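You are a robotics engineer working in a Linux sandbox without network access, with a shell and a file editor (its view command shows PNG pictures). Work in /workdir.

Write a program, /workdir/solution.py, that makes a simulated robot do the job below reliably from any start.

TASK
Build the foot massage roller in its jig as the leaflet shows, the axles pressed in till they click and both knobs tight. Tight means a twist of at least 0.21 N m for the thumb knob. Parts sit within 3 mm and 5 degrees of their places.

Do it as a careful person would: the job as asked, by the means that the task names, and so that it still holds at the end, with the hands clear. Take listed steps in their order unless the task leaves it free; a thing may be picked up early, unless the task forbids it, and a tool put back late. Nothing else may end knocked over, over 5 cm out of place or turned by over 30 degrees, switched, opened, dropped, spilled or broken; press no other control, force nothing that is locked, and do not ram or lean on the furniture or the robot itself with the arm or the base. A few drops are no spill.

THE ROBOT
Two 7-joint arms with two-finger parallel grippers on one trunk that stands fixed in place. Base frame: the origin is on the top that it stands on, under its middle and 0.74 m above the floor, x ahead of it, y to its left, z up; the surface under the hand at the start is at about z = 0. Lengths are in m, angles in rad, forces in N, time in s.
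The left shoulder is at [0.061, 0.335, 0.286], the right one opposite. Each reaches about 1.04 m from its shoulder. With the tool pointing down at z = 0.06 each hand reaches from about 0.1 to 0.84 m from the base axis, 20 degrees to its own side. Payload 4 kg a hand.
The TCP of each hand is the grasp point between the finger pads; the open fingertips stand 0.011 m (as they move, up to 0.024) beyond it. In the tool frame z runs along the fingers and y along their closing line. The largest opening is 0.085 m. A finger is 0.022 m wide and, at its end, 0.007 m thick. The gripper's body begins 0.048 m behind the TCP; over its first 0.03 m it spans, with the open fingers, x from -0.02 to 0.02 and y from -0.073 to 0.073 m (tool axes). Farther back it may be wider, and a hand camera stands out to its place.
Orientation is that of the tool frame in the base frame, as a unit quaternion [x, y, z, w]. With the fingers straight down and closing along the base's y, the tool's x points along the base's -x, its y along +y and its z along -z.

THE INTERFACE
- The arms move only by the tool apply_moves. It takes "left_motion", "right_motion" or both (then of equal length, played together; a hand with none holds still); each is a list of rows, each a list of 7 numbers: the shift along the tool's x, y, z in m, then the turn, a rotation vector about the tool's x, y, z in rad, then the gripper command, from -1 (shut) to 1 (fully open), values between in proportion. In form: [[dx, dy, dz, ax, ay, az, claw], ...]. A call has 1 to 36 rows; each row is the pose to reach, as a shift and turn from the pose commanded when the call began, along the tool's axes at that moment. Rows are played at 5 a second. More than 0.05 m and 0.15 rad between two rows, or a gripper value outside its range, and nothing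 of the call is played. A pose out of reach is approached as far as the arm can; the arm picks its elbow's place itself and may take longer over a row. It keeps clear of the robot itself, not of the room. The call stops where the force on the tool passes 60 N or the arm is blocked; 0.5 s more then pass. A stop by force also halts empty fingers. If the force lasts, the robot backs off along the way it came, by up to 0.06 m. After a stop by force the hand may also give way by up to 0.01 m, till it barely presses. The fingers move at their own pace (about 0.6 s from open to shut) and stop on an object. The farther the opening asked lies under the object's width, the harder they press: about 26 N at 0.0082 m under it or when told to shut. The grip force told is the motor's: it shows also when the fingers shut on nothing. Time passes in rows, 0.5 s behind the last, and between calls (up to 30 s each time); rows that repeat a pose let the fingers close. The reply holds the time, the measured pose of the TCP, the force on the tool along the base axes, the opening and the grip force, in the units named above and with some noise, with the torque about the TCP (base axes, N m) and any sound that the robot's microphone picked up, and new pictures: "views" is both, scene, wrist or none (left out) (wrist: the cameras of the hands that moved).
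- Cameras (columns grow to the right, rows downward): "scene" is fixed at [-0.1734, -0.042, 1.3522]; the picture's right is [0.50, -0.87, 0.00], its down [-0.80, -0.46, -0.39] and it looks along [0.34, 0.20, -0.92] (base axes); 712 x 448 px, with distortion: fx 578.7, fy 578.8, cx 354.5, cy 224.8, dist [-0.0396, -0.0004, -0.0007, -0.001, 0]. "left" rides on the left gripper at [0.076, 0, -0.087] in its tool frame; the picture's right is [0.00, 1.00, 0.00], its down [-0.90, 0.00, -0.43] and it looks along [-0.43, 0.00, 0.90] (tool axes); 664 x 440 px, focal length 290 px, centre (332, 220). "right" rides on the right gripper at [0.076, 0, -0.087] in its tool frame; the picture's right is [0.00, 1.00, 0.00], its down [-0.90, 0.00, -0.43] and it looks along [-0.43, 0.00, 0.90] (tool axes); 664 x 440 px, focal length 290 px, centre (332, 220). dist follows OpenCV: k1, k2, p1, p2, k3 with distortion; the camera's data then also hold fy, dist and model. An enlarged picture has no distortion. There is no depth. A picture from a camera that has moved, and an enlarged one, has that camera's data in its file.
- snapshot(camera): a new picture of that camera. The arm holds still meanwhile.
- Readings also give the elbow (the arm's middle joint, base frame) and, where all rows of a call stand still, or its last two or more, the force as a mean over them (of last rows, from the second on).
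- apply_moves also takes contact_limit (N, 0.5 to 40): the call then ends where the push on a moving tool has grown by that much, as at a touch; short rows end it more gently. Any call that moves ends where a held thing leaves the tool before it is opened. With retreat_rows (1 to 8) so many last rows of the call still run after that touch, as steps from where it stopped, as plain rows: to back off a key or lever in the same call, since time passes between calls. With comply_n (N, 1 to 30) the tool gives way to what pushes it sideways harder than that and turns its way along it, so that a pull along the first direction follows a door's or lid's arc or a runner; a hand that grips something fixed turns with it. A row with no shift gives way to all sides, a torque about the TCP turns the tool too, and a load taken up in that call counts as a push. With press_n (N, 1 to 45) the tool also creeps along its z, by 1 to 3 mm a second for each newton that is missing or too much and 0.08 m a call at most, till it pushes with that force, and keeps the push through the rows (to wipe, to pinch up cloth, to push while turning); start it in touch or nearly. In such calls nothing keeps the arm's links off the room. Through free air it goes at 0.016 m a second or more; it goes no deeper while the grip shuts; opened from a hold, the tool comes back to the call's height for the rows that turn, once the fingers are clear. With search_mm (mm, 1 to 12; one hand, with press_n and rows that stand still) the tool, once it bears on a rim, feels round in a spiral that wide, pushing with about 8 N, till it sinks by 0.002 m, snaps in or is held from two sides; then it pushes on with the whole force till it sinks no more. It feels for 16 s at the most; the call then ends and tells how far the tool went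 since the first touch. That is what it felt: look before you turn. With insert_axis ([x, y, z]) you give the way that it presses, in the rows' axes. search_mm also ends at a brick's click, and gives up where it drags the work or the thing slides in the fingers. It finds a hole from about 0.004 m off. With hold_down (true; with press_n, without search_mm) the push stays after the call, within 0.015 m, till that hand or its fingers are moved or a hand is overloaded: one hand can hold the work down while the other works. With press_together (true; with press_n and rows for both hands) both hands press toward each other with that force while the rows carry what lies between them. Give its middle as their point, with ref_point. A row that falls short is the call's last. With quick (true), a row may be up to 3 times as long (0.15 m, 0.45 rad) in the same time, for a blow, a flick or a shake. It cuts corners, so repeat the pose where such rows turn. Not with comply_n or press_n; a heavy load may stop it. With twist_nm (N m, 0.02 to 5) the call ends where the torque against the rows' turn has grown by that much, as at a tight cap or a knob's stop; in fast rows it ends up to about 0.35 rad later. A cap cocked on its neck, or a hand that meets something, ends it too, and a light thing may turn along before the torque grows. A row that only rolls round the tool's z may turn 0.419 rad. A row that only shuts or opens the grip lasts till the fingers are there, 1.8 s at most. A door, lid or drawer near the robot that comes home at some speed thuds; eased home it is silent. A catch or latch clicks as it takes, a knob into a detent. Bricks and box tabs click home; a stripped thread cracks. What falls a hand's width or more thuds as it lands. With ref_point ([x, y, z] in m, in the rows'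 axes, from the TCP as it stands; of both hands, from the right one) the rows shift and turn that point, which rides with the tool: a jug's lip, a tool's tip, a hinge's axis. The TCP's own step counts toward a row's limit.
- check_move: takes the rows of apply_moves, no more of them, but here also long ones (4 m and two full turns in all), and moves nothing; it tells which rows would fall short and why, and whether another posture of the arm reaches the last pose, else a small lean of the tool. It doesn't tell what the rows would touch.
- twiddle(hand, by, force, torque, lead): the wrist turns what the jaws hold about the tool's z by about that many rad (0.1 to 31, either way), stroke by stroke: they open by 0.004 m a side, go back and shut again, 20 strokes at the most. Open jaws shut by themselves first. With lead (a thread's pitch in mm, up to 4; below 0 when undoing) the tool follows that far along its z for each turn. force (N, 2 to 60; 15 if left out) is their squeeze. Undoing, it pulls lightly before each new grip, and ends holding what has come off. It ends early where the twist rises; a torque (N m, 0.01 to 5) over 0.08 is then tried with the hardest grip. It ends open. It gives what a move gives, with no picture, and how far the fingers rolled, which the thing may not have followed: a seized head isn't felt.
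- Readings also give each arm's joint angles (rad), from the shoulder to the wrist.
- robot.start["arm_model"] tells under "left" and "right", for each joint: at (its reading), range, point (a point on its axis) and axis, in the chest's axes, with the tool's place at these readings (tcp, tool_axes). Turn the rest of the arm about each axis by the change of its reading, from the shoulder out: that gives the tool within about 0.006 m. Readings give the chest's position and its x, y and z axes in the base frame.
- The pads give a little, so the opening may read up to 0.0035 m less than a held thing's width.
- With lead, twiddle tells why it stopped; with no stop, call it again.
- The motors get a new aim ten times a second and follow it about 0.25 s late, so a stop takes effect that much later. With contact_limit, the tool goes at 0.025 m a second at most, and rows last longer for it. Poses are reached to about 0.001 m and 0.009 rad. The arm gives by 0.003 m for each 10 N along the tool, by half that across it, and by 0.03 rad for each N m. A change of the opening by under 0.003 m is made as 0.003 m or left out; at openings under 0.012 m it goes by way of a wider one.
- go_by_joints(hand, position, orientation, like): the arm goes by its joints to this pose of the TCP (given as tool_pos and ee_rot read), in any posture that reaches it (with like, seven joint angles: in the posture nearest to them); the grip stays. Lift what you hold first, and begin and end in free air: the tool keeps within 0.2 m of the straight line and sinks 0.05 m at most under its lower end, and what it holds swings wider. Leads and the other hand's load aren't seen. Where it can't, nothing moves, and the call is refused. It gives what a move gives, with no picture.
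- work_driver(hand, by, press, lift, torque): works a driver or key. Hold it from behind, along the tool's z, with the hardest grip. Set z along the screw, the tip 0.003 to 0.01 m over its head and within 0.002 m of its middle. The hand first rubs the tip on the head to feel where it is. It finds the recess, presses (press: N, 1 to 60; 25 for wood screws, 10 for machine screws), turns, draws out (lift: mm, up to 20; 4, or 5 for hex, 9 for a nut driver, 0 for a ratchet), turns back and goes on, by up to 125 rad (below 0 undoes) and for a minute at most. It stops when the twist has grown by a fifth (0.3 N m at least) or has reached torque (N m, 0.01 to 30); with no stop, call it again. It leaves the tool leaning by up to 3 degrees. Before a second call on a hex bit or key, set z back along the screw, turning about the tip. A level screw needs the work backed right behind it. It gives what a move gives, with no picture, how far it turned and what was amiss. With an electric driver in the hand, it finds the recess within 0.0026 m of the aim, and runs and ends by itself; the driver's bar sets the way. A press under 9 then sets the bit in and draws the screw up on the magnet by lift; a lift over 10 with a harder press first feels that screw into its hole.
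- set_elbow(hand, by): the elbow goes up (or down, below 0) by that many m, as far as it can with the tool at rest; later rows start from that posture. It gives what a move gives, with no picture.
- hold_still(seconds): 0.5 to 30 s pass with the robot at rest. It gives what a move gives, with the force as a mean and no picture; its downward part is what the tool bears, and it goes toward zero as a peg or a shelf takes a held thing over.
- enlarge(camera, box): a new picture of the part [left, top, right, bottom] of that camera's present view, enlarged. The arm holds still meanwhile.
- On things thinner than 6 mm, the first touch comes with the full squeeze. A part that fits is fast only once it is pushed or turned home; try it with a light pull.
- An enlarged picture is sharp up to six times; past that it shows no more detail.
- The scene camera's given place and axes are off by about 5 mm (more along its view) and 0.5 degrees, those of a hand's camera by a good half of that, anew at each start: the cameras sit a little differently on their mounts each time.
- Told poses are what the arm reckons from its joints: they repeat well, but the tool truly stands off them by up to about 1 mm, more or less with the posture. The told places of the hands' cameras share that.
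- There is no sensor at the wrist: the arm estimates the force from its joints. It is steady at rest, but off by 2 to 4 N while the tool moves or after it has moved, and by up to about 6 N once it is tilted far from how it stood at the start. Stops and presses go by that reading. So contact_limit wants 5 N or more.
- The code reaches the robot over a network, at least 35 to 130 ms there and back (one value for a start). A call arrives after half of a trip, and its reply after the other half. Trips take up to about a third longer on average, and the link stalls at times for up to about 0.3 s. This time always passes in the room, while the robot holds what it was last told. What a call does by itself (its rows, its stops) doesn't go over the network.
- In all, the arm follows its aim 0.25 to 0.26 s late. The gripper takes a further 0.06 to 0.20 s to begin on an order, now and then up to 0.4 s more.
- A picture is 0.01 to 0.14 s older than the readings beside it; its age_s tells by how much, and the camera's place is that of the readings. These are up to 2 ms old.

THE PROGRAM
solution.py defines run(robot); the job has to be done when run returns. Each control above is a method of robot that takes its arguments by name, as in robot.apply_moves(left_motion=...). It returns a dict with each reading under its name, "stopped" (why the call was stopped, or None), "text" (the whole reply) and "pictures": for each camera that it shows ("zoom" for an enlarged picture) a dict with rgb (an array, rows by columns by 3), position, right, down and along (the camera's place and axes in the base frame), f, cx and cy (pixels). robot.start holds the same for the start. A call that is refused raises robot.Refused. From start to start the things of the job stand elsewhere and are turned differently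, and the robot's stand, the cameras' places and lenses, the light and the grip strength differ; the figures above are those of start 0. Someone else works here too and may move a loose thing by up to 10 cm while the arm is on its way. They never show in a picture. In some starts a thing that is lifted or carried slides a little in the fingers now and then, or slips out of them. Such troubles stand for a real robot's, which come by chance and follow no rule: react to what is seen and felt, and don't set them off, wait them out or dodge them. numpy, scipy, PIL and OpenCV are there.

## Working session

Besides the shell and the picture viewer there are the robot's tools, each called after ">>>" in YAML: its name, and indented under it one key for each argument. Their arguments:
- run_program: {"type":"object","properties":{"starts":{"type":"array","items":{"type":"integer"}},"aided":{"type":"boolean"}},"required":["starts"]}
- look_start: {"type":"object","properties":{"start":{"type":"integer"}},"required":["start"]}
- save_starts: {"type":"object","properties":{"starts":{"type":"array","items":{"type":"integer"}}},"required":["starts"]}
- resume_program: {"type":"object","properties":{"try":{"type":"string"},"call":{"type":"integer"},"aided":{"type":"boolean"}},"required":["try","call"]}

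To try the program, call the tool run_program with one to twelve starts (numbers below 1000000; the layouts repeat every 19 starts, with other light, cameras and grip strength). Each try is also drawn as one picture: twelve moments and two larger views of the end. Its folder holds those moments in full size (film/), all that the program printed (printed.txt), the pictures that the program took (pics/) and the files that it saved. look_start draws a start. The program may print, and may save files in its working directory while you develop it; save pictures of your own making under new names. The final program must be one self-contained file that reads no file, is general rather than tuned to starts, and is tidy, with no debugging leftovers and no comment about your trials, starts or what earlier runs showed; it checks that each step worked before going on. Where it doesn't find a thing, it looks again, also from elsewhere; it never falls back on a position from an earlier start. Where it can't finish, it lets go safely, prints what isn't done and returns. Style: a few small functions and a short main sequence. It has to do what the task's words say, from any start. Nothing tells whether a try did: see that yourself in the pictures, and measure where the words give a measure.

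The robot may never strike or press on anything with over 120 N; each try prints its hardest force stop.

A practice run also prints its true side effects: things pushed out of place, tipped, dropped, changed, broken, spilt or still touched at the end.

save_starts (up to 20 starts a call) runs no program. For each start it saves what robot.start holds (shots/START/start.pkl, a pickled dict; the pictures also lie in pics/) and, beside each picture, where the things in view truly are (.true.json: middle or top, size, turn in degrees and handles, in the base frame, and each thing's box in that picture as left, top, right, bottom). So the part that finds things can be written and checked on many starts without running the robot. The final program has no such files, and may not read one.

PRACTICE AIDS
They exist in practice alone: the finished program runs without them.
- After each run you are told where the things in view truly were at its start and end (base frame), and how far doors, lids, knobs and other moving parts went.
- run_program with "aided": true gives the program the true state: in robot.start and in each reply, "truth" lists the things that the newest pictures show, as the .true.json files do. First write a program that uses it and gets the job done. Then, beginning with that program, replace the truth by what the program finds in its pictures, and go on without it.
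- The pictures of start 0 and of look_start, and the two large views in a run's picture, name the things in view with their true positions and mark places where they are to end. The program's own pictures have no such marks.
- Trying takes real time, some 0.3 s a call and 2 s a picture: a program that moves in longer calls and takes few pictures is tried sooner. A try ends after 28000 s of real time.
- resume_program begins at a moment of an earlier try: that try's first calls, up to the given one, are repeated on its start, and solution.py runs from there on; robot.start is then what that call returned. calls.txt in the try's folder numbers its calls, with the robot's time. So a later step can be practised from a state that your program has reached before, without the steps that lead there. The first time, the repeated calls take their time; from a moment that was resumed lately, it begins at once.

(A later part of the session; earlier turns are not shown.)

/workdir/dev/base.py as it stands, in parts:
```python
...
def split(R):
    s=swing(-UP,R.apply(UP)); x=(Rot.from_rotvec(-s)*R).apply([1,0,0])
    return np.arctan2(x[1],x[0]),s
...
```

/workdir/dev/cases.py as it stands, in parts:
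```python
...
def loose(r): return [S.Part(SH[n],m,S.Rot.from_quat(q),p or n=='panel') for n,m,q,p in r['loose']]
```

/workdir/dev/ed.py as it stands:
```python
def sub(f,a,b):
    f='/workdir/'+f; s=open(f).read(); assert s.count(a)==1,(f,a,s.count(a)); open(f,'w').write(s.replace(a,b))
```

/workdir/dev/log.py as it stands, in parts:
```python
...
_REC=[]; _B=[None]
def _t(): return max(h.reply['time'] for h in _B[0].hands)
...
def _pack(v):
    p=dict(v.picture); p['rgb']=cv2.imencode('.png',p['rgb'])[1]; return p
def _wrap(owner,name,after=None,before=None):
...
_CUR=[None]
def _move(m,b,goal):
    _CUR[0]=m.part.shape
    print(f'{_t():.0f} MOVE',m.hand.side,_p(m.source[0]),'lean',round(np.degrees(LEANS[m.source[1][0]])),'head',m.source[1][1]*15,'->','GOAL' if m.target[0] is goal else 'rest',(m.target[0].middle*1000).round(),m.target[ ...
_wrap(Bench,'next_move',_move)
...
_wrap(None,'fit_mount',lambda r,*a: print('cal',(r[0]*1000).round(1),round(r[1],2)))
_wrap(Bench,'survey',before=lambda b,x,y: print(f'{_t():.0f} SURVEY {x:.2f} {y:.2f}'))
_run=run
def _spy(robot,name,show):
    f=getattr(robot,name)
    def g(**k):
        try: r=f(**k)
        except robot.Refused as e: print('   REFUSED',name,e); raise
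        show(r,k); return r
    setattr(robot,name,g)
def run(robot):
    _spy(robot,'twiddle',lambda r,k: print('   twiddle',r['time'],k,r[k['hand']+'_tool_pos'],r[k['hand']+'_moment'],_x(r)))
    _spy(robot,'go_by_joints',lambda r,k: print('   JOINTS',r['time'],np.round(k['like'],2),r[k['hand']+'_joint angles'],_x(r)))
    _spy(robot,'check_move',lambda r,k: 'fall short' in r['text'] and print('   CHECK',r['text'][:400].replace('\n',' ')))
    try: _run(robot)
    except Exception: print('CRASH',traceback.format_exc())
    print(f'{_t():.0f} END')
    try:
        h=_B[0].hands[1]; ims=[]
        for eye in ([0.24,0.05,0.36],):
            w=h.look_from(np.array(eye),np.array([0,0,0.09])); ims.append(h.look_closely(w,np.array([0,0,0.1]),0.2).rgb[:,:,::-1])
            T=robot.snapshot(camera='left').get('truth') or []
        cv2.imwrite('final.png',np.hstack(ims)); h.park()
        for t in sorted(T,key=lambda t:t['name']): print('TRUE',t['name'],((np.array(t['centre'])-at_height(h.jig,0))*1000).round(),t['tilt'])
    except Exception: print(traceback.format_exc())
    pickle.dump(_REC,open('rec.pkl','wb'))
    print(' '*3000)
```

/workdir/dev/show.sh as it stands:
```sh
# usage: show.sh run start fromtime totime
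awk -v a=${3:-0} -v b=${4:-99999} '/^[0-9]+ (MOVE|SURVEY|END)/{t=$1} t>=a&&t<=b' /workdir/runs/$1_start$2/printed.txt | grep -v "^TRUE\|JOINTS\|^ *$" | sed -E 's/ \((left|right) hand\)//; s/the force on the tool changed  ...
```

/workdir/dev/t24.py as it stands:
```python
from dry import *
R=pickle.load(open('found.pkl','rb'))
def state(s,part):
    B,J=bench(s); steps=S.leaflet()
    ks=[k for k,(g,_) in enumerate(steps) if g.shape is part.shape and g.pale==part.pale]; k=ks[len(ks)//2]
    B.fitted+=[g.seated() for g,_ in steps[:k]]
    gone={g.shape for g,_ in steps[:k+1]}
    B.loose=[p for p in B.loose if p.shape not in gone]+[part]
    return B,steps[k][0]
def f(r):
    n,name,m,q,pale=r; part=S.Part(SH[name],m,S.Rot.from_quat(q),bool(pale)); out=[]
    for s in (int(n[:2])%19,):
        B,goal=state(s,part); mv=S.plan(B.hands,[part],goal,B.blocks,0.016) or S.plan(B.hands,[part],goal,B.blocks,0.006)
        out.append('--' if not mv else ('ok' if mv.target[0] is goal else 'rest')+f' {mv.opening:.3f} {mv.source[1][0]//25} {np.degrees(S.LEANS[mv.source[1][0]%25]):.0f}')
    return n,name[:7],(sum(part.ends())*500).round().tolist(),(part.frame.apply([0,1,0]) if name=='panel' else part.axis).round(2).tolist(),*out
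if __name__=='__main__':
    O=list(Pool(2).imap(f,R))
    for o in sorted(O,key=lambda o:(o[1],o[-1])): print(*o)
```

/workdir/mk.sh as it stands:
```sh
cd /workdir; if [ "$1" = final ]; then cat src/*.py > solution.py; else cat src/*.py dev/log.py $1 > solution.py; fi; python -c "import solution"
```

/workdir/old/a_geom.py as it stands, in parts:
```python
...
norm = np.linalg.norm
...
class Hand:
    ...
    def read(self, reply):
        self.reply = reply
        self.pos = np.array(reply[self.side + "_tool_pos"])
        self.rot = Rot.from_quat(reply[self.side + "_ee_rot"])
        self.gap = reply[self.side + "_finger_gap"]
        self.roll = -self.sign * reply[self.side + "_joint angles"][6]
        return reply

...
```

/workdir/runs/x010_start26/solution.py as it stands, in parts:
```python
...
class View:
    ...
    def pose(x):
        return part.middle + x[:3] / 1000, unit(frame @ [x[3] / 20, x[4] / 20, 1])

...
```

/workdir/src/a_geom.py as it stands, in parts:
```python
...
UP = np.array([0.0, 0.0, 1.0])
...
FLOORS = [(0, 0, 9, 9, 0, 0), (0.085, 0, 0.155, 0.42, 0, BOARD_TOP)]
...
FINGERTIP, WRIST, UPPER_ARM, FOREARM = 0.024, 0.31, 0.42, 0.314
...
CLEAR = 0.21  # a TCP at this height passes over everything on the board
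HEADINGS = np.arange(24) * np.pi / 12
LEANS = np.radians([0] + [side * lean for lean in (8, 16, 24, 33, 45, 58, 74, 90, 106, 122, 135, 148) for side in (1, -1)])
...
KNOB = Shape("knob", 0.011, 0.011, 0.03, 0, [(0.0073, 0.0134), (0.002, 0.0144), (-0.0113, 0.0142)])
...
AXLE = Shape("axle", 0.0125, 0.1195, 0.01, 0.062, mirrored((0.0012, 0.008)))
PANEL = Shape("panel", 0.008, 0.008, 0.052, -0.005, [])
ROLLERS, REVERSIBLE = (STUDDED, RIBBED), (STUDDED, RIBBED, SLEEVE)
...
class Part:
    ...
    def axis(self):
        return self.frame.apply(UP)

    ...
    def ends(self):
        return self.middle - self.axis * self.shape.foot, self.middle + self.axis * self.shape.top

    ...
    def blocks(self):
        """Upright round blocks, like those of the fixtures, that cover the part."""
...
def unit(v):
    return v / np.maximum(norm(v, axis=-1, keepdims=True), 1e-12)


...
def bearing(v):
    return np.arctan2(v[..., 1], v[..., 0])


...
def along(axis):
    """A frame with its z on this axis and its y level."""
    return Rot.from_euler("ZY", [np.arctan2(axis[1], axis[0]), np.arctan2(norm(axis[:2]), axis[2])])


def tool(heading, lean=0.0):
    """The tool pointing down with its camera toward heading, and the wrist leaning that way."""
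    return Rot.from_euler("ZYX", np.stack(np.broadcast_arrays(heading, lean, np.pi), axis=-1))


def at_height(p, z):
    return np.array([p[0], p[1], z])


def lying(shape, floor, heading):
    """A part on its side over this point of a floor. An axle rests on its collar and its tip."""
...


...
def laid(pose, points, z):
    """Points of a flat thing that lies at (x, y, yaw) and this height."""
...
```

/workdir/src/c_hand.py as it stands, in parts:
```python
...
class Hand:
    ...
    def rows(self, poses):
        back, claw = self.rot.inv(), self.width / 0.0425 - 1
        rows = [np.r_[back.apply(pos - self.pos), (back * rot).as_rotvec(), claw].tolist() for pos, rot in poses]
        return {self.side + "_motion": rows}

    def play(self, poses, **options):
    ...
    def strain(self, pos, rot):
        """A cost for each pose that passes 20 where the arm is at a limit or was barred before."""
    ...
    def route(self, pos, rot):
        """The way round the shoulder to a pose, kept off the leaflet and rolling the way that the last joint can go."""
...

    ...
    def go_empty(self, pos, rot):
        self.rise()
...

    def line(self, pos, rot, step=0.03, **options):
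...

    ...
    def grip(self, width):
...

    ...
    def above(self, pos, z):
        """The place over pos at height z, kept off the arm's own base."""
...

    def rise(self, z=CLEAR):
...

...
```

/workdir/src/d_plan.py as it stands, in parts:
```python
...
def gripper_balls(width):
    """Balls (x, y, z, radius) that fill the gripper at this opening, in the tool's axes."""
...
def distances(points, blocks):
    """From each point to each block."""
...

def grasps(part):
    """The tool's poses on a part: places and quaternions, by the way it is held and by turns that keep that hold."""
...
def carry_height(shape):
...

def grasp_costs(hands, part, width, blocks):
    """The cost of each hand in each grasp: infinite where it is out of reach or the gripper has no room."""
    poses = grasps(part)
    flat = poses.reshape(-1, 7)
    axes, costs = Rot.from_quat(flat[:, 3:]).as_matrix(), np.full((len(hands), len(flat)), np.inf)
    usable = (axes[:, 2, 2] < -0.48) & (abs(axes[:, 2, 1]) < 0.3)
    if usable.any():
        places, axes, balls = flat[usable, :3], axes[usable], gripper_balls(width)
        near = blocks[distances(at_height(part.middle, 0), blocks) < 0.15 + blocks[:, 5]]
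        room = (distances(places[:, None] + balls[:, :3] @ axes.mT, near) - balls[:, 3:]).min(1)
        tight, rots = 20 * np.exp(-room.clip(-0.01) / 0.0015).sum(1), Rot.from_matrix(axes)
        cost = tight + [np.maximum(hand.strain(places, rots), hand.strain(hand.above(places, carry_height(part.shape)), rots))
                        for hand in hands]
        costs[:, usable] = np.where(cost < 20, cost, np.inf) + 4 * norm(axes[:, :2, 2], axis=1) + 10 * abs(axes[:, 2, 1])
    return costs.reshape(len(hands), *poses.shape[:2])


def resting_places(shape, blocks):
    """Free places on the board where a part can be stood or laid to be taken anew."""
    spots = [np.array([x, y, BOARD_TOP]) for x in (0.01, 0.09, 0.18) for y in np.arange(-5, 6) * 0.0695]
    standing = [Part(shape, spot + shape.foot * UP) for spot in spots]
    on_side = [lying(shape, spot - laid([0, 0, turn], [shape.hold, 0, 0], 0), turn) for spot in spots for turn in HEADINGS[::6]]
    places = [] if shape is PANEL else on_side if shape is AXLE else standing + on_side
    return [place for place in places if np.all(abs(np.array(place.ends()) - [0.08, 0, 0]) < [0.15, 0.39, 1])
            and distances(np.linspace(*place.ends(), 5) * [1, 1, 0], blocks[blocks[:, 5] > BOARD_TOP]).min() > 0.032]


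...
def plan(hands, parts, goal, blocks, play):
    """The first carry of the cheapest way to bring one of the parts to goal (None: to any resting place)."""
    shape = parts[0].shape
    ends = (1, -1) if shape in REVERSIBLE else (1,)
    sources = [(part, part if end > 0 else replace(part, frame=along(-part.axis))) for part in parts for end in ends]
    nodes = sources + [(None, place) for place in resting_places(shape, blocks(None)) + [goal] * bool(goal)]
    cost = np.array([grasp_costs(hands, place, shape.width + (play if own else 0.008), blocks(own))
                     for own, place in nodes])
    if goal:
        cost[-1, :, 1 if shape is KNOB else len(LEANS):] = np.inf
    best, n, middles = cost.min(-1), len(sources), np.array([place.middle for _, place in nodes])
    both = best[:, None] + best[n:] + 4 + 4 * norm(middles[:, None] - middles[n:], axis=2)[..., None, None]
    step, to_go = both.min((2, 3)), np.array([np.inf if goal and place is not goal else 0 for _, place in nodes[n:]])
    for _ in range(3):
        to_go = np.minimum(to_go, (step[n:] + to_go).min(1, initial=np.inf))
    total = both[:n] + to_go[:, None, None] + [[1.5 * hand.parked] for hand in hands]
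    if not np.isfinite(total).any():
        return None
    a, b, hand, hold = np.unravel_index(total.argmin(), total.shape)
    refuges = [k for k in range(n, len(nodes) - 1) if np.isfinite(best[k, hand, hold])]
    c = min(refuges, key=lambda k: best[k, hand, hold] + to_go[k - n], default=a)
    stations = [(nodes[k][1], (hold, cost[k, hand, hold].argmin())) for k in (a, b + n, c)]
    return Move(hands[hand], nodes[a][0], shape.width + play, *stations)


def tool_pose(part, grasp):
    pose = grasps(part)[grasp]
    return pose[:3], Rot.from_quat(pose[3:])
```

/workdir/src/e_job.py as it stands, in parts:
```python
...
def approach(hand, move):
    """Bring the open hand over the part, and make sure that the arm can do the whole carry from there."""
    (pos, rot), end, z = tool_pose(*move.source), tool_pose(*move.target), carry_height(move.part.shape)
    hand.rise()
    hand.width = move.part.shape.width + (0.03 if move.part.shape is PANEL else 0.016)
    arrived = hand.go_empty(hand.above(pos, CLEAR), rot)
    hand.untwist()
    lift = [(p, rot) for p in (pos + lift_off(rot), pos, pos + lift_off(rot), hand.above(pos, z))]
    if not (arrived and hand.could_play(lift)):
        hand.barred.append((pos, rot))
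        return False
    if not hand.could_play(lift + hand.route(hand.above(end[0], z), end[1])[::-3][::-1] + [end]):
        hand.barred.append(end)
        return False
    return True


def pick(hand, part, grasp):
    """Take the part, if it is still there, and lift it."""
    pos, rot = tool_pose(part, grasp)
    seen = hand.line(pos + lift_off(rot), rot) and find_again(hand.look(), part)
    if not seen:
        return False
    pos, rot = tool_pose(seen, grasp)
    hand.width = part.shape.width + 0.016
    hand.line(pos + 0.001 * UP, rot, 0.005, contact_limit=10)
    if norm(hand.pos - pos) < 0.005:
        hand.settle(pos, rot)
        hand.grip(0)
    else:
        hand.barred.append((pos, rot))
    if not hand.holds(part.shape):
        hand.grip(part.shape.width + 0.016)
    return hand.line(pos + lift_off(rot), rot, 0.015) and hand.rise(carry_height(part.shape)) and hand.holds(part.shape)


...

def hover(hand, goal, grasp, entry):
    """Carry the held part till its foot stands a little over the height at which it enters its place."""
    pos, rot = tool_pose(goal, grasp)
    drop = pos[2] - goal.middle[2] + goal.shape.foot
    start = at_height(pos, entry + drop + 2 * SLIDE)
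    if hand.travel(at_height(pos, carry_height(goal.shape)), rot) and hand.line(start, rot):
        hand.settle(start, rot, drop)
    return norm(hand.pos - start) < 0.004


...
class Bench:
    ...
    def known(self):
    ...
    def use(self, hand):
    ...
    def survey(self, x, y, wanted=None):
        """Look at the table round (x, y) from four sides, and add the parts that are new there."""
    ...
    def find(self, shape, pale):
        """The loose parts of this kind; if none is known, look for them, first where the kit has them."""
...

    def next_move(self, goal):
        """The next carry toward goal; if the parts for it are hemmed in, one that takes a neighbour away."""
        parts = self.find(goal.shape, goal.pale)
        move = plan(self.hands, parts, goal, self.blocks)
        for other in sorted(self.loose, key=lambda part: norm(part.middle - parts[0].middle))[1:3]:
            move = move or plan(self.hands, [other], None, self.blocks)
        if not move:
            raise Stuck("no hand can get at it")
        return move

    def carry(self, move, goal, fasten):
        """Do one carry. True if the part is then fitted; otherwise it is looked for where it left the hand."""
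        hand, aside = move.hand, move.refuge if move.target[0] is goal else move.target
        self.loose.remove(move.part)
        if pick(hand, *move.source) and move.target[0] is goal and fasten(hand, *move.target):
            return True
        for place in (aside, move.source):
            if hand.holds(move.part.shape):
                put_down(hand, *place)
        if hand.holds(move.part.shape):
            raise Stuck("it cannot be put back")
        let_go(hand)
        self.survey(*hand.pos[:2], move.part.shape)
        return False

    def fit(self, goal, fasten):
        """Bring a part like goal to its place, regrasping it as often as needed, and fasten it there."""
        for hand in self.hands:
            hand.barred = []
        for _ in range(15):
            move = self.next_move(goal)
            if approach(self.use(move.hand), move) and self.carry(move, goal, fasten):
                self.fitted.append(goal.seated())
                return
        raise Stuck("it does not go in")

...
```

```bash
cd /workdir/dev; cat > t25.py <<'E'
from t24 import *
for r in R:
    n,name,m,q,pale=r
    if n not in sys.argv[1:]: continue
    part=S.Part(SH[name],m,S.Rot.from_quat(q),bool(pale)); B,goal=state(int(n[:2])%19,part)
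    L=lambda c:[f"{'RL'[h]}{k//25}:{np.degrees(S.LEANS[k%25]):.0f}={c[h,k]:.0f}" for h,k in zip(*np.nonzero(np.isfinite(c)))]
    print(n,B.hands[0].jig.round(3),'src',*L(S.grasp_costs(B.hands,part,part.shape.width+0.006,B.blocks(part)).min(-1)))
    g=S.grasp_costs(B.hands,goal,part.shape.width+0.008,B.blocks(None)).min(-1); print('  goal',*[x for x in L(g[:,:25]) if abs(int(x[3:].split('=')[0]))>30])
    P=S.resting_places(part.shape,B.blocks(None)); C=[S.grasp_costs(B.hands,p,part.shape.width+0.008,B.blocks(None)).min(-1) for p in P]
    print('  rest',len(P),sum(np.isfinite(c).any() for c in C),sum(np.isfinite(c+g)[:,:25].any() for c in C), *L(np.min(C,0))[:14])
E
python t25.py 88.0 89.2 94.0 85.0 93.5 84.5
```

```text
84.5 [0.272 0.288 0.   ] src R0:90=5 R0:-90=5 R0:106=2 R0:-106=5 R0:-122=6 R0:-135=6 R1:74=5 R1:-74=4 R1:90=1 R1:-90=5 R1:-106=5 R1:-122=7 L0:90=4 L0:-90=6 L0:106=1 L0:-106=8 L0:-122=12 L0:-135=24 L1:74=13 L1:-74=13 L1:90=1 L1:-90=6 L1:-106=10 L1:-122=25
  goal R0:33=3 R0:-33=3 R0:45=3 R0:-45=4 R0:58=4 R0:-58=4 L0:33=2 L0:-33=6 L0:45=3 L0:58=4Traceback (most recent call last):
  File "/workdir/dev/t25.py", line 10, in <module>
    print('  rest',len(P),sum(np.isfinite(c).any() for c in C),sum(np.isfinite(c+g)[:,:25].any() for c in C), *L(np.min(C,0))[:14])
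                                                                                                                 ~~~~~~^^^^^
    return _wrapreduction(a, np.minimum, 'min', axis, None, out,
                          keepdims=keepdims, initial=initial, where=where)
    return ufunc.reduce(obj, axis, dtype, out, **passkwargs)
           ~~~~~~~~~~~~^^^^^^^^^^^^^^^^^^^^^^^^^^^^^^^^^^^^^
ValueError: zero-size array to reduction operation minimum which has no identity
```

```bash
cd /workdir/dev; python - <<'E'
from ed import sub
f='src/d_plan.py'
sub(f,"for x in (0.01, 0.09, 0.18) for y","for x in (0.01, 0.078, 0.14, 0.205) for y")
sub(f,".min() > 0.032]",".min() > shape.width / 2 + 0.014]")
E
python t25.py 88.0 89.2 94.0 85.0 93.5 ; python t24.py | grep "axle\|--"
```

```text
85.0 [0.272 0.188 0.   ] src R2:74=5 R2:90=19 R2:106=5 R2:-106=5 R2:122=6 R2:-122=7 L2:122=10
  goal R0:33=2 R0:-33=3 R0:45=3 R0:-45=3 R0:58=4 R0:-58=4 L0:33=2 L0:-33=4 L0:45=3 L0:-45=15 L0:58=4 L0:-58=17
  rest 16 16 12 R0:45=17 R0:-45=15 R0:58=5 R0:-58=6 R0:74=3 R0:-74=3 R0:90=3 R0:-90=3 R0:106=3 R0:-106=2 R0:122=5 R0:-122=5 R0:135=11 R0:-135=13
88.0 [0.272 0.088 0.   ] src R0:90=4 R0:-90=7 R0:106=3 R0:-106=3 R0:122=5 R0:-122=5 R1:74=8 R1:-74=8 R1:90=20 R2:106=20 R2:122=13 R2:-122=13 L0:74=18 L0:-74=18 L0:90=4 L0:-90=10 L0:106=2 L0:-106=17 L0:122=5 L1:90=18 L1:106=15 L2:106=20 L2:122=13
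  goal R0:33=2 R0:-33=3 R0:45=3 R0:-45=3 R0:58=4 R0:-58=4 L0:33=2 L0:-33=4 L0:45=3 L0:-45=6 L0:58=4 L0:-58=9
  rest 26 26 17 R0:45=17 R0:-45=15 R0:58=6 R0:-58=5 R0:74=3 R0:-74=3 R0:90=3 R0:-90=3 R0:106=2 R0:-106=3 R0:122=4 R0:-122=5 R0:135=11 R0:-135=13
89.2 [0.272 0.188 0.   ] src R0:74=6 R0:-74=6 R0:90=4 R0:-90=4 R0:106=3 R0:-106=2 R0:122=5 R0:-122=5 R0:135=16 R0:-135=16 R1:74=3 R1:-74=3 R1:90=2 R1:-90=2 R1:106=3 R1:-106=2 R1:122=15 R1:-122=5 R2:90=9 R2:-90=9 R2:106=4 R2:-106=5 R2:122=7 R2:-122=7 R2:-135=21 L0:74=17 L0:-74=17 L0:90=6 L0:-90=7 L0:106=2 L0:-106=4 L0:122=4 L0:-122=11 L0:135=16 L1:74=13 L1:-74=13 L1:90=3 L1:-90=3 L1:106=2 L1:-106=4 L1:122=14 L1:-122=11 L2:90=19 L2:-90=19 L2:106=4 L2:-106=6 L2:122=6 L2:-122=13
  goal R0:33=2 R0:-33=3 R0:45=3 R0:-45=3 R0:58=4 R0:-58=4 L0:33=2 L0:-33=4 L0:45=3 L0:-45=15 L0:58=4 L0:-58=17
  rest 25 25 15 R0:45=17 R0:-45=15 R0:58=5 R0:-58=5 R0:74=3 R0:-74=3 R0:90=3 R0:-90=3 R0:106=2 R0:-106=3 R0:122=4 R0:-122=5 R0:135=11 R0:-135=13
93.5 [0.272 0.188 0.   ] src R2:-58=8 R2:-74=5
  goal R0:33=2 R0:-33=3 R0:45=3 R0:-45=3 R0:58=4 R0:-58=4 L0:33=2 L0:-33=4 L0:45=3 L0:-45=15 L0:58=4 L0:-58=17
  rest 33 33 23 R0:45=17 R0:-45=15 R0:58=5 R0:-58=5 R0:74=3 R0:-74=3 R0:90=3 R0:-90=3 R0:106=2 R0:-106=2 R0:122=4 R0:-122=5 R0:135=11 R0:-135=13
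94.0 [ 0.272 -0.012  0.   ] src R0:90=7 R0:-90=6 R0:106=10 R0:-106=10 R0:122=10 R0:-122=15 R1:58=20 R1:-58=20 R1:74=5 R1:-74=4 R1:90=4 R1:-90=3 R1:106=10 R1:-106=10 R1:122=14 R1:-122=14 R2:106=10 R2:-106=10 R2:122=15 R2:-122=17 L0:90=6 L0:-90=7 L0:106=4 L0:-106=5 L0:122=10 L0:-122=13 L1:58=17 L1:-58=17 L1:74=8 L1:-74=8 L1:90=3 L1:-90=4 L1:106=3 L1:-106=5 L2:106=7 L2:-106=8 L2:122=15 L2:-122=18
  goal R0:33=2 R0:-33=3 R0:45=3 R0:-45=4 R0:58=4 R0:-58=6 L0:33=2 L0:-33=3 L0:45=3 L0:-45=4 L0:58=4 L0:-58=5
  rest 27 27 18 R0:45=17 R0:-45=15 R0:58=6 R0:-58=5 R0:74=3 R0:-74=3 R0:90=3 R0:-90=3 R0:106=3 R0:-106=3 R0:122=4 R0:-122=5 R0:135=11 R0:-135=13
80.0 axle [54.0, -32.0, 21.0] [0.02, 1.0, -0.02] --
88.5 axle [60.0, -317.0, 96.0] [0.0, 0.0, 1.0] ok 0.026 0 0
89.0 axle [56.0, -200.0, 85.0] [0.0, 0.0, 1.0] ok 0.026 0 0
85.2 axle [69.0, -37.0, 21.0] [0.34, 0.94, -0.02] ok 0.026 0 58
89.5 axle [136.0, -209.0, 21.0] [0.46, 0.89, -0.02] ok 0.026 0 58
91.2 axle [50.0, -159.0, 33.0] [0.29, 0.94, -0.2] ok 0.026 0 58
92.2 axle [79.0, 10.0, 21.0] [0.16, 0.99, -0.02] ok 0.026 0 58
92.5 axle [110.0, -163.0, 40.0] [0.51, 0.85, 0.1] ok 0.026 0 58
93.0 axle [110.0, -25.0, 42.0] [0.89, 0.25, 0.39] ok 0.026 0 58
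94.2 axle [126.0, -159.0, 21.0] [-0.07, 1.0, -0.02] ok 0.026 0 58
94.0 axle [59.0, -6.0, 21.0] [0.0, 1.0, -0.02] rest 0.016 1 -90
84.0 axle [100.0, 7.0, 21.0] [-0.2, 0.98, -0.02] rest 0.016 2 -74
88.0 axle [83.0, 16.0, 21.0] [-0.53, 0.85, -0.02] rest 0.026 0 106
89.2 axle [75.0, -34.0, 21.0] [-0.25, 0.97, -0.02] rest 0.026 0 106
80.2 axle [112.0, -309.0, 31.0] [0.82, -0.55, -0.15] rest 0.026 1 -106
80.5 axle [-8.0, -145.0, 21.0] [-0.96, 0.28, -0.02] rest 0.026 1 90
84.5 axle [23.0, -130.0, 39.0] [-0.84, 0.54, -0.02] rest 0.026 1 90
91.0 axle [93.0, -71.0, 21.0] [-0.14, 0.99, -0.02] rest 0.026 2 -74
92.0 axle [108.0, 93.0, 21.0] [0.24, 0.97, -0.02] rest 0.026 2 -74
93.5 axle [-184.0, -207.0, 7.0] [0.39, 0.92, -0.02] rest 0.026 2 -74
81.0 axle [64.0, -59.0, 21.0] [0.11, 0.99, -0.02] rest 0.026 2 106
85.0 axle [141.0, -127.0, 21.0] [0.88, -0.48, -0.02] rest 0.026 2 106
84.6 panel [33.0, 3.0, 51.0] [0.0, 0.99, -0.14] --
92.6 panel [77.0, 1.0, 37.0] [0.06, 1.0, 0.01] --
94.5 panel [53.0, 8.0, 37.0] [-0.07, 0.99, -0.07] --
94.7 ribbed  [143.0, 39.0, 27.0] [0.0, 0.0, 1.0] --
```

```bash
cd /workdir/dev; python - <<'E'
from ed import sub
f='src/d_plan.py'
s=open('/workdir/'+f).read()
a=s.index("def grasp_costs(");b=s.index("def resting_places(")
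s=s[:a]+'''def pose_costs(hands, poses, width, height, blocks):
    """The cost of each hand in each pose and at this height over it: infinite if out of reach or without room."""
    flat = poses.reshape(-1, 7)
    axes, costs = Rot.from_quat(flat[:, 3:]).as_matrix(), np.full((len(hands), len(flat)), np.inf)
    usable = (axes[:, 2, 2] < -0.48) & (abs(axes[:, 2, 1]) < 0.3)
    if usable.any():
        places, axes, balls = flat[usable, :3], axes[usable], gripper_balls(width)
        near = blocks[distances(at_height(places.mean(0), 0), blocks) < 0.15 + blocks[:, 5]]
        room = (distances(places[:, None] + balls[:, :3] @ axes.mT, near) - balls[:, 3:]).min(1)
        tight, rots = 20 * np.exp(-room.clip(-0.01) / 0.0015).sum(1), Rot.from_matrix(axes)
        cost = tight + [np.maximum(hand.strain(places, rots), hand.strain(hand.above(places, height), rots)) for hand in hands]
        costs[:, usable] = np.where(cost < 20, cost, np.inf) + 4 * norm(axes[:, :2, 2], axis=1) + 10 * abs(axes[:, 2, 1])
    return costs.reshape(len(hands), *poses.shape[:2])


def grasp_costs(hands, part, play, blocks):
    return pose_costs(hands, grasps(part), part.shape.width + play, carry_height(part.shape), blocks)


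'''+s[b:]
s=s.replace('''    cost = np.array([grasp_costs(hands, place, shape.width + (play if own else 0.008), blocks(own))
                     for own, place in nodes])
    if goal:
        cost[-1, :, 1 if shape is KNOB else len(LEANS):] = np.inf
''','''    cost = np.array([grasp_costs(hands, place, play if own else 0.008, blocks(own)) for own, place in nodes])
    cost[[place.axis[2] > 0.9 for _, place in nodes], :, len(LEANS):] = np.inf
    if goal and shape is KNOB:
        cost[-1, :, 1:] = np.inf
''')
s=s.replace('''def tool_pose(part''','''def pushes(hands, part, blocks):
    """The pushes with shut fingers that bring a part to where it can be taken: cost, hand, start, end, tool's turn."""
    corners, walls = part.corners(), blocks[len(FLOORS):]
    middle, lengthwise = corners.mean(0), bearing(corners[2 if part.shape is PANEL else 1] - corners[0])
    for turn, length in product(lengthwise + HEADINGS[::6], (0.04, 0.08, 0.15)):
        way = laid([0, 0, turn], [1, 0, 0], 0)
        shifts = np.linspace(0 * way, length * way, 8)
        path = middle + way * (np.min((corners - middle) @ way) - 0.014) + shifts + (FINGERTIP - 0.002) * UP
        room = distances(middle + 0.7 * (corners - middle) + shifts[:, None], walls).min((1, 2))
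        if room.min() > min(room[0], 0) - 0.003:
            poses = np.array([[np.r_[pos, rot.as_quat()] for pos in path] for rot in tool(turn + HEADINGS[::2])])
            cost = pose_costs(hands, poses, 0, CLEAR, blocks).max(-1) + 20 * length
            cost += grasp_costs(hands, replace(part, middle=part.middle + shifts[-1]), PLAYS[0], blocks).min()
            for hand, k in zip(*np.nonzero(np.isfinite(cost))):
                yield cost[hand, k], hands[hand], path[0], path[-1], Rot.from_quat(poses[k, 0, 3:])


def tool_pose(part''')
open('/workdir/'+f,'w').write(s)
sub('src/a_geom.py',"HEADINGS = np","PLAYS = 0.016, 0.006  # by how much the fingers open wider than a part: as a rule, and where there is no room\nHEADINGS = np")
sub('dev/t24.py',"out.append('--' if not mv else","""P=mv or min(S.pushes(B.hands,part,B.blocks(part)),key=lambda p:p[0],default=None)
        out.append(f'-- {P and (round(P[0]),P[1].side,P[2].round(3),P[3].round(3))}' if not mv else""")
s=open('t24.py').read()
s=s.replace("def state","""R+=[(f'{n}.x',p.shape.name,p.middle,p.frame.as_quat(),p.pale) for n,p in [(60,S.Part(S.PANEL,np.array([0.091,-0.01,0.029]),S.Rot.from_euler('y',-0.28),True)),(60,S.Part(S.PANEL,np.array([0.075,0,0.022]),pale=True)),(61,S.Part(S.PANEL,np.array([0.21,0.1,0.022]),pale=True)),(62,S.Part(S.PANEL,np.array([-0.11,0,0.008]),pale=True)),
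 (71,S.lying(S.SLEEVE,np.array([0.098,0.1,0.014]),1.3)),(72,S.lying(S.SLEEVE,np.array([0.099,0.02,0.014]),1.57)),(73,S.lying(S.SLEEVE,np.array([0.05,0.0,0.014]),1.57)),(74,S.lying(S.SLEEVE,np.array([-0.05,0.0,0.014]),1.57)),
 (75,S.lying(S.AXLE,np.array([0.048,-0.05,0.014]),1.6)),(76,S.lying(S.AXLE,np.array([0.104,0.05,0.014]),-1.57)),(77,S.lying(S.STUDDED,np.array([0.058,0.0,0.014]),0)),(78,S.lying(S.STUDDED,np.array([0.058,0.0,0.014]),1.57)),(79,S.lying(S.STUDDED,np.array([0.101,0.0,0.014]),1.57)),(80,S.lying(S.RIBBED,np.array([-0.058,0.0,0.014]),1.57)),(81,S.lying(S.KNOB,np.array([0.055,0.0,0.014]),1.57)),(82,S.Part(S.KNOB,np.array([0.055,0.0,0.025])))]]
def state""",1)
open('t24.py','w').write(s)
E
time python t24.py | grep "\.x\|--"
```

```text
80.0 axle [54.0, -32.0, 21.0] [0.02, 1.0, -0.02] -- None
75.x axle [46.0, 3.0, 21.0] [-0.03, 1.0, -0.02] -- None
76.x axle [104.0, -3.0, 21.0] [0.0, -1.0, -0.02] -- None
81.x knob [55.0, 0.0, 28.0] [0.0, 1.0, 0.0] -- None
82.x knob [55.0, 0.0, 25.0] [0.0, 0.0, 1.0] rest 0.046 0 16
92.6 panel [77.0, 1.0, 37.0] [0.06, 1.0, 0.01] -- (14, 'left', array([0.084, 0.128, 0.059]), array([ 0.076, -0.022,  0.059]))
84.6 panel [33.0, 3.0, 51.0] [0.0, 0.99, -0.14] -- None
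94.5 panel [53.0, 8.0, 37.0] [-0.07, 0.99, -0.07] -- None
60.x panel [91.0, -10.0, 29.0] [0.0, 1.0, 0.0] -- None
60.x panel [75.0, 0.0, 22.0] [0.0, 1.0, 0.0] -- None
61.x panel [210.0, 100.0, 22.0] [0.0, 1.0, 0.0] -- None
62.x panel [-110.0, 0.0, 8.0] [0.0, 1.0, 0.0] -- None
94.7 ribbed  [143.0, 39.0, 27.0] [0.0, 0.0, 1.0] -- None
80.x ribbed  [-58.0, 0.0, 31.0] [0.0, 1.0, 0.0] rest 0.052 0 -58
72.x sleeve [99.0, 20.0, 24.0] [0.0, 1.0, 0.0] -- (6, 'right', array([ 0.099, -0.049,  0.046]), array([0.099, 0.031, 0.046]))
73.x sleeve [50.0, 0.0, 24.0] [0.0, 1.0, 0.0] -- None
74.x sleeve [-50.0, 0.0, 24.0] [0.0, 1.0, 0.0] -- None
71.x sleeve [98.0, 100.0, 24.0] [0.27, 0.96, 0.0] rest 0.036 0 -58
79.x studded [101.0, 0.0, 31.0] [0.0, 1.0, 0.0] -- (7, 'right', array([0.101, 0.032, 0.053]), array([ 0.101, -0.118,  0.053]))
78.x studded [58.0, 0.0, 31.0] [0.0, 1.0, 0.0] -- None
77.x studded [58.0, 0.0, 31.0] [1.0, 0.0, 0.0] ok 0.052 0 -58
real	1m21.386s
user	2m28.469s
sys	0m2.693s
```

```bash
cd /workdir/dev; python - <<'E'
from ed import sub
f='src/d_plan.py'
s=open('/workdir/'+f).read()
a=s.index("def pushes(");b=s.index("def tool_pose(")
s=s[:a]+'''def pushes(hands, part, blocks):
    """The pushes with shut fingers that bring a part to where it can be taken: cost, hand, first and last pose."""
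    corners, walls = part.corners(), blocks[len(FLOORS):]
    middle, lengthwise = corners.mean(0), bearing(corners[2 if part.shape is PANEL else 1] - corners[0])
    heading, lean, aside = np.array(list(product(HEADINGS[::2], (0, 0.45, -0.45), (0, 0.006, -0.006)))).T
    for turn, length in product(lengthwise + HEADINGS[::6], (0.04, 0.08, 0.15)):
        way, rots = laid([0, 0, turn], [1, 0, 0], 0), tool(turn + heading, lean)
        tips = middle + way * (np.min((corners - middle) @ way) - 0.016) + np.outer(aside, np.cross(UP, way))
        places = tips - rots.apply(FINGERTIP * UP) + np.outer(0.006 * abs(lean) - 0.002, UP)
        shifts = np.linspace(0 * way, length * way, 8)
        room = distances(middle + 0.6 * (corners - middle) + shifts[:, None], walls).min((1, 2))
        if room.min() > min(room[0], 0) - 0.002:
            poses = np.array([np.hstack([places + shift, rots.as_quat()]) for shift in shifts])
            cost = pose_costs(hands, poses, 0, CLEAR, blocks).max(1) + 20 * length + 300 * abs(aside)
            cost += pose_costs(hands, poses[:1], 0, CLEAR, np.array(part.blocks()))[:, 0]
            cost += grasp_costs(hands, replace(part, middle=part.middle + shifts[-1]), PLAYS[0], blocks).min()
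            hand, k = np.unravel_index(cost.argmin(), cost.shape)
            if np.isfinite(cost[hand, k]):
                yield cost[hand, k], hands[hand], poses[0, k], poses[-1, k]


'''+s[b:]
open('/workdir/'+f,'w').write(s)
sub('dev/t24.py',"P[2].round(3),P[3].round(3)","(P[2][:3]*1000).round().tolist(),(P[3][:3]*1000).round().tolist()")
E
time python t24.py | grep "\.x\|--"
```

```text
80.0 axle [54.0, -32.0, 21.0] [0.02, 1.0, -0.02] -- (10, 'left', [66.0, 50.0, 43.0], [65.0, -30.0, 43.0])
75.x axle [46.0, 3.0, 21.0] [-0.03, 1.0, -0.02] -- (16, 'right', [65.0, -78.0, 43.0], [63.0, 2.0, 43.0])
76.x axle [104.0, -3.0, 21.0] [0.0, -1.0, -0.02] -- (19, 'right', [98.0, -86.0, 43.0], [98.0, 64.0, 43.0])
81.x knob [55.0, 0.0, 28.0] [0.0, 1.0, 0.0] -- (14, 'left', [64.0, 32.0, 51.0], [64.0, -118.0, 51.0])
82.x knob [55.0, 0.0, 25.0] [0.0, 0.0, 1.0] rest 0.046 0 16
60.x panel [75.0, 0.0, 22.0] [0.0, 1.0, 0.0] -- (11, 'right', [81.0, -129.0, 44.0], [81.0, 21.0, 44.0])
92.6 panel [77.0, 1.0, 37.0] [0.06, 1.0, 0.01] -- (7, 'left', [90.0, 129.0, 59.0], [82.0, -20.0, 59.0])
84.6 panel [33.0, 3.0, 51.0] [0.0, 0.99, -0.14] -- None
94.5 panel [53.0, 8.0, 37.0] [-0.07, 0.99, -0.07] -- None
60.x panel [91.0, -10.0, 29.0] [0.0, 1.0, 0.0] -- None
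61.x panel [210.0, 100.0, 22.0] [0.0, 1.0, 0.0] -- None
62.x panel [-110.0, 0.0, 8.0] [0.0, 1.0, 0.0] -- None
94.7 ribbed  [143.0, 39.0, 27.0] [0.0, 0.0, 1.0] -- None
80.x ribbed  [-58.0, 0.0, 31.0] [0.0, 1.0, 0.0] rest 0.052 0 -58
73.x sleeve [50.0, 0.0, 24.0] [0.0, 1.0, 0.0] -- (12, 'right', [66.0, -71.0, 46.0], [67.0, 79.0, 46.0])
72.x sleeve [99.0, 20.0, 24.0] [0.0, 1.0, 0.0] -- (7, 'right', [99.0, -51.0, 46.0], [99.0, 29.0, 46.0])
74.x sleeve [-50.0, 0.0, 24.0] [0.0, 1.0, 0.0] -- None
71.x sleeve [98.0, 100.0, 24.0] [0.27, 0.96, 0.0] rest 0.036 0 -58
79.x studded [101.0, 0.0, 31.0] [0.0, 1.0, 0.0] -- (11, 'left', [101.0, 34.0, 53.0], [101.0, -116.0, 53.0])
78.x studded [58.0, 0.0, 31.0] [0.0, 1.0, 0.0] -- (9, 'left', [67.0, 39.0, 53.0], [67.0, -111.0, 53.0])
77.x studded [58.0, 0.0, 31.0] [1.0, 0.0, 0.0] ok 0.052 0 -58
real	1m23.665s
user	2m34.514s
sys	0m4.592s
```

```bash
cd /workdir/dev; python - <<'E'
from ed import sub
f='src/d_plan.py'
sub(f,'''            cost += grasp_costs(hands, replace(part, middle=part.middle + shifts[-1]), PLAYS[0], blocks).min()
''','''            moved = replace(part, middle=part.middle + shifts[-1])
            cost += min(grasp_costs(hands, moved, PLAYS[0], blocks).min(), 40 - 200 * room[-1])
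''')
sub('src/a_geom.py','0.052, -0.005, [])','0.052, -0.001, [])')
f='src/e_job.py'
sub(f,"    hand.width = move.part.shape.width + (0.03 if move.part.shape is PANEL else 0.016)\n","    hand.width = 0.082 if move.part.shape is PANEL else move.part.shape.width + PLAYS[0]\n")
sub(f,"def pick(hand, part, grasp):","def pick(hand, part, grasp, opening):")
sub(f,"    hand.width = part.shape.width + 0.016\n","    if hand.width > opening:\n        hand.grip(opening)\n")
sub(f,"hand.grip(part.shape.width + 0.016)","hand.grip(opening)")
sub(f,'''def hover(hand''','''def push(hand, first, last):
    """Come down beside a part with shut fingers and shove it along."""
    rot = Rot.from_quat(first[3:])
    hand.rise()
    hand.width = 0
    if hand.go_empty(hand.above(first[:3], CLEAR), rot) and hand.line(first[:3] + 0.04 * UP, rot):
        hand.line(first[:3], rot, 0.005, contact_limit=8)
        hand.line(at_height(last, hand.pos[2]), rot, 0.005, contact_limit=10)
    hand.rise()


def hover(hand''')
s=open('/workdir/'+f).read()
a=s.index("    def next_move(");b=s.index("    def carry(")
s=s[:a]+'''    def next_move(self, goal):
        """The next carry toward goal; if the parts for it are hemmed in, one that takes a neighbour away, or None."""
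        parts = self.find(goal.shape, goal.pale)
        neighbours = [part for part in self.loose if part not in parts and norm(part.middle - parts[0].middle) < 0.06]
        tasks = [(parts, goal)] + [([part], None) for part in neighbours]
        return next(filter(None, (plan(self.hands, *task, self.blocks, play) for task in tasks for play in PLAYS)), None)

    def push_free(self, part):
        options = list(pushes(self.hands, part, self.blocks(part)))
        self.loose.remove(part)
        if options:
            _, hand, first, last = min(options, key=lambda option: option[0])
            push(self.use(hand), first, last)
            hand.barred.append((first[:3], hand.rot))
        self.survey(*(hand.pos if options else part.middle)[:2], part.shape)

'''+s[b:]
s=s.replace('''            if approach(self.use(move.hand), move) and self''','''            if not move:
                self.push_free(self.find(goal.shape, goal.pale)[0])
            elif approach(self.use(move.hand), move) and self''')
s=s.replace("pick(hand, *move.source) and","pick(hand, *move.source, move.opening) and")
open('/workdir/'+f,'w').write(s)
sub('dev/log.py','''    _CUR[0]=m.part.shape
''','''    if not m: return print(f'{_t():.0f} MOVE NONE FAILED',goal.shape.name)
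    _CUR[0]=m.part.shape
''')
sub('dev/log.py',"round(np.degrees(LEANS[m.source[1][0]])),","round(np.degrees(LEANS[m.source[1][0]%25])),*(['shift',m.source[1][0]//25]*(m.source[1][0]>24)),*(['NARROW']*(m.opening<m.part.shape.width+0.01)),")
sub('dev/log.py',"before=lambda b,x,y:","before=lambda b,x,y,*a:")
sub('dev/log.py',"_run=run\n","_wrap(None,'push',lambda r,h,a,b: print('   PUSH',h.side,(a[:3]*1000).round(),(b[:3]*1000).round(),(h.pos*1000).round()))\n_run=run\n")
E
time python t24.py | grep "panel\|None"; W=400 sh show.sh 016 57 | grep -B3 -A2 "APPROACH F" | head -30; cat /workdir/runs/016_start*/printed.txt | grep -c "APPROACH F"
```

```text
60.x panel [91.0, -10.0, 29.0] [0.0, 1.0, 0.0] -- (11, 'right', [91.0, -139.0, 51.0], [91.0, 11.0, 51.0])
61.x panel [210.0, 100.0, 22.0] [0.0, 1.0, 0.0] -- (41, 'right', [200.0, -29.0, 44.0], [200.0, 51.0, 44.0])
94.5 panel [53.0, 8.0, 37.0] [-0.07, 0.99, -0.07] -- (43, 'right', [69.0, -130.0, 59.0], [66.0, -90.0, 59.0])
92.6 panel [77.0, 1.0, 37.0] [0.06, 1.0, 0.01] -- (7, 'left', [90.0, 129.0, 59.0], [82.0, -20.0, 59.0])
60.x panel [75.0, 0.0, 22.0] [0.0, 1.0, 0.0] -- (8, 'right', [81.0, -129.0, 44.0], [81.0, 21.0, 44.0])
84.6 panel [33.0, 3.0, 51.0] [0.0, 0.99, -0.14] -- None
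62.x panel [-110.0, 0.0, 8.0] [0.0, 1.0, 0.0] ok 0.058 0 0
80.6 panel [145.0, 0.0, 34.0] [0.02, 1.0, -0.0] ok 0.068 0 0
85.6 panel [143.0, -3.0, 35.0] [-0.0, 1.0, -0.0] ok 0.068 0 0
88.6 panel [145.0, -0.0, 34.0] [-0.0, 1.0, -0.0] ok 0.068 0 0
89.6 panel [142.0, 0.0, 33.0] [-0.0, 1.0, -0.0] ok 0.068 0 0
91.6 panel [109.0, -5.0, 41.0] [-0.01, 1.0, -0.0] ok 0.068 0 0
93.6 panel [144.0, 1.0, 33.0] [-0.0, 1.0, 0.0] ok 0.068 0 0
81.6 panel [131.0, -8.0, 35.0] [-0.58, 0.81, -0.04] ok 0.068 0 8
94.7 ribbed  [143.0, 39.0, 27.0] [0.0, 0.0, 1.0] -- None
 lowered -0.9 [12.6 -1.8 110.2] 0.036 [0.4 0.3 -0.4 2.3 0.3 0.7 0. ]
317 MOVE left pale studded roller [208.7 225.2 31.7] lean 0 head 150 -> GOAL [11. -46. 93.] head 285
 CHECK left hand would fall short: row 13, 14, 15 (row 13: joint 6, 7 at its end (1 is at the shoulder); short by 0.008 m and 1.326 rad; another posture of the arm reaches the last pose)
 APPROACH FAILED [209. 225. 210.] [-0.009, 0.278, 0.272, 1.876, -0.084, 0.997, -2.304] [11. -46. 110.]
324 MOVE left pale studded roller [208.7 225.2 31.7] lean 0 head 150 -> GOAL [11. -46. 93.] head 255
 CHECK left hand would fall short: row 12, 13, 14, 15, 16 (row 12: joint 6, 7 at its end (1 is at the shoulder); short by 0.009 m and 1.536 rad; another posture of the arm reaches the last pose)
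 APPROACH FAILED [209. 225. 210.] [-0.016, 0.283, 0.272, 1.869, -0.091, 1.005, -2.295] [11. -46. 110.]
326 MOVE left pale studded roller [208.7 225.2 31.7] lean 0 head 150 -> GOAL [11. -46. 93.] head 60
 again [1.3 -0.9 0. ] 0.41
14
real	1m15.902s
user	2m21.190s
sys	0m4.030s
```

```bash
cd /workdir/dev; python - <<'E'
from ed import sub
sub('src/c_hand.py','''        back, claw = self.rot.inv(), self.width / 0.0425 - 1
        rows = [np.r_[back.apply(pos - self.pos), (back * rot).as_rotvec(), claw].tolist() for pos, rot in poses]
        return {self.side + "_motion": rows}
''','''        back, rows, last = self.rot.inv(), [], np.zeros(3)
        for pos, rot in poses:
            turn = (back * rot).as_rotvec()
            last = turn - 2 * np.pi * unit(turn) * (norm(turn - last) > np.pi)
            rows.append(np.r_[back.apply(pos - self.pos), last, self.width / 0.0425 - 1].tolist())
        return {self.side + "_motion": rows}
''')
sub('dev/log.py',"_run=run\n","""_VIEWS=[]
_wrap(Hand,'look',lambda r,h:_VIEWS.append(('wide',r,h,None)))
_wrap(Hand,'look_closely',lambda r,h,w,p,s:_VIEWS.append(('zoom',r,h,p)))
def _surveyed(r,b,x,y,wanted=None):
    h=_VIEWS[0][2]
    if wanted: _REC.append(dict(kind='survey',time=_t(),shape=wanted.name,cal=(h.mount,h.jig,h.gain),wide=[_pack(v[1]) for v in _VIEWS[:4]],zoom=[(v[3],_pack(v[1])) for v in _VIEWS if v[0]=='zoom'],centre=np.array([min(x,0.12),y,0]),truth=_TRUTH[-8:],
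        loose=[(p.shape.name,p.middle,p.frame.as_quat(),p.pale) for p in _VIEWS[0][1].known]))
    mid=lambda p:sum(p.ends())/2; done=[]
    for t in [t for T in _TRUTH for t in T if wanted and wanted.name in t['name']]:
        c=Rot.from_euler('z',-h.jig[2]).apply(np.array(t['centre'])-at_height(h.jig,0))
        if all(norm(c-q)>0.008 for q in done+[mid(p) for p in _VIEWS[0][1].known]):
            done.append(c); e=min((mid(p)-c for p in b.known()),key=norm); print('   truly',t['name'],(c*1000).round(),t['tilt'],'err',(e*1000).round(1))
    _VIEWS.clear()
_TRUTH=[]
_wrap(Bench,'survey',_surveyed,lambda *a:(_VIEWS.clear(),_TRUTH.clear()))
_run=run
""")
sub('dev/log.py',"    try: _run(robot)","    _spy(robot,'snapshot',lambda r,k: _TRUTH.append(r.get('truth') or []))\n    try: _run(robot)")
E
cat > x4.py <<'E'

# ======== experiment: let some parts fall on their way
_run4=_run; _hover=hover
def _run(robot):
    global hover
    rng=np.random.default_rng(int(robot.start['pictures']['scene']['rgb'].sum()%100000))
    drops={int(rng.integers(0,3)),*rng.choice(range(3,13),2).tolist(),int(rng.integers(13,15)),int(rng.integers(15,18))}
    if rng.random()<0.4: drops.discard(min(drops))
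    print('DROPS',sorted(drops))
    def hover(h,goal,grasp,entry):
        n=len(_B[0].fitted)-1
        if n not in drops: return _hover(h,goal,grasp,entry)
        drops.discard(n)
        pos,rot=tool_pose(goal,grasp); R=h.route(at_height(pos,carry_height(goal.shape)),rot)
        k=int(rng.integers(-2,len(R)-1))
        R=R[:k+2] if k>=0 else [(h.pos,h.rot)]*2
        rows=h.rows(R+R[-1:]*2)
        for r in rows[h.side+'_motion'][max(k,0):]: r[6]=(goal.shape.width+0.008)/0.0425-1
        h.width=goal.shape.width+0.008; h.read(robot.apply_moves(**rows)); h.grip(0)
        print('   DROPPED',goal.shape.name,(h.pos*1000).round(),h.gap)
        return False
    _run4(robot)
E
cd ..; sh mk.sh dev/x4.py; rm -rf runs/*/pics
```

```text
(no output)
```

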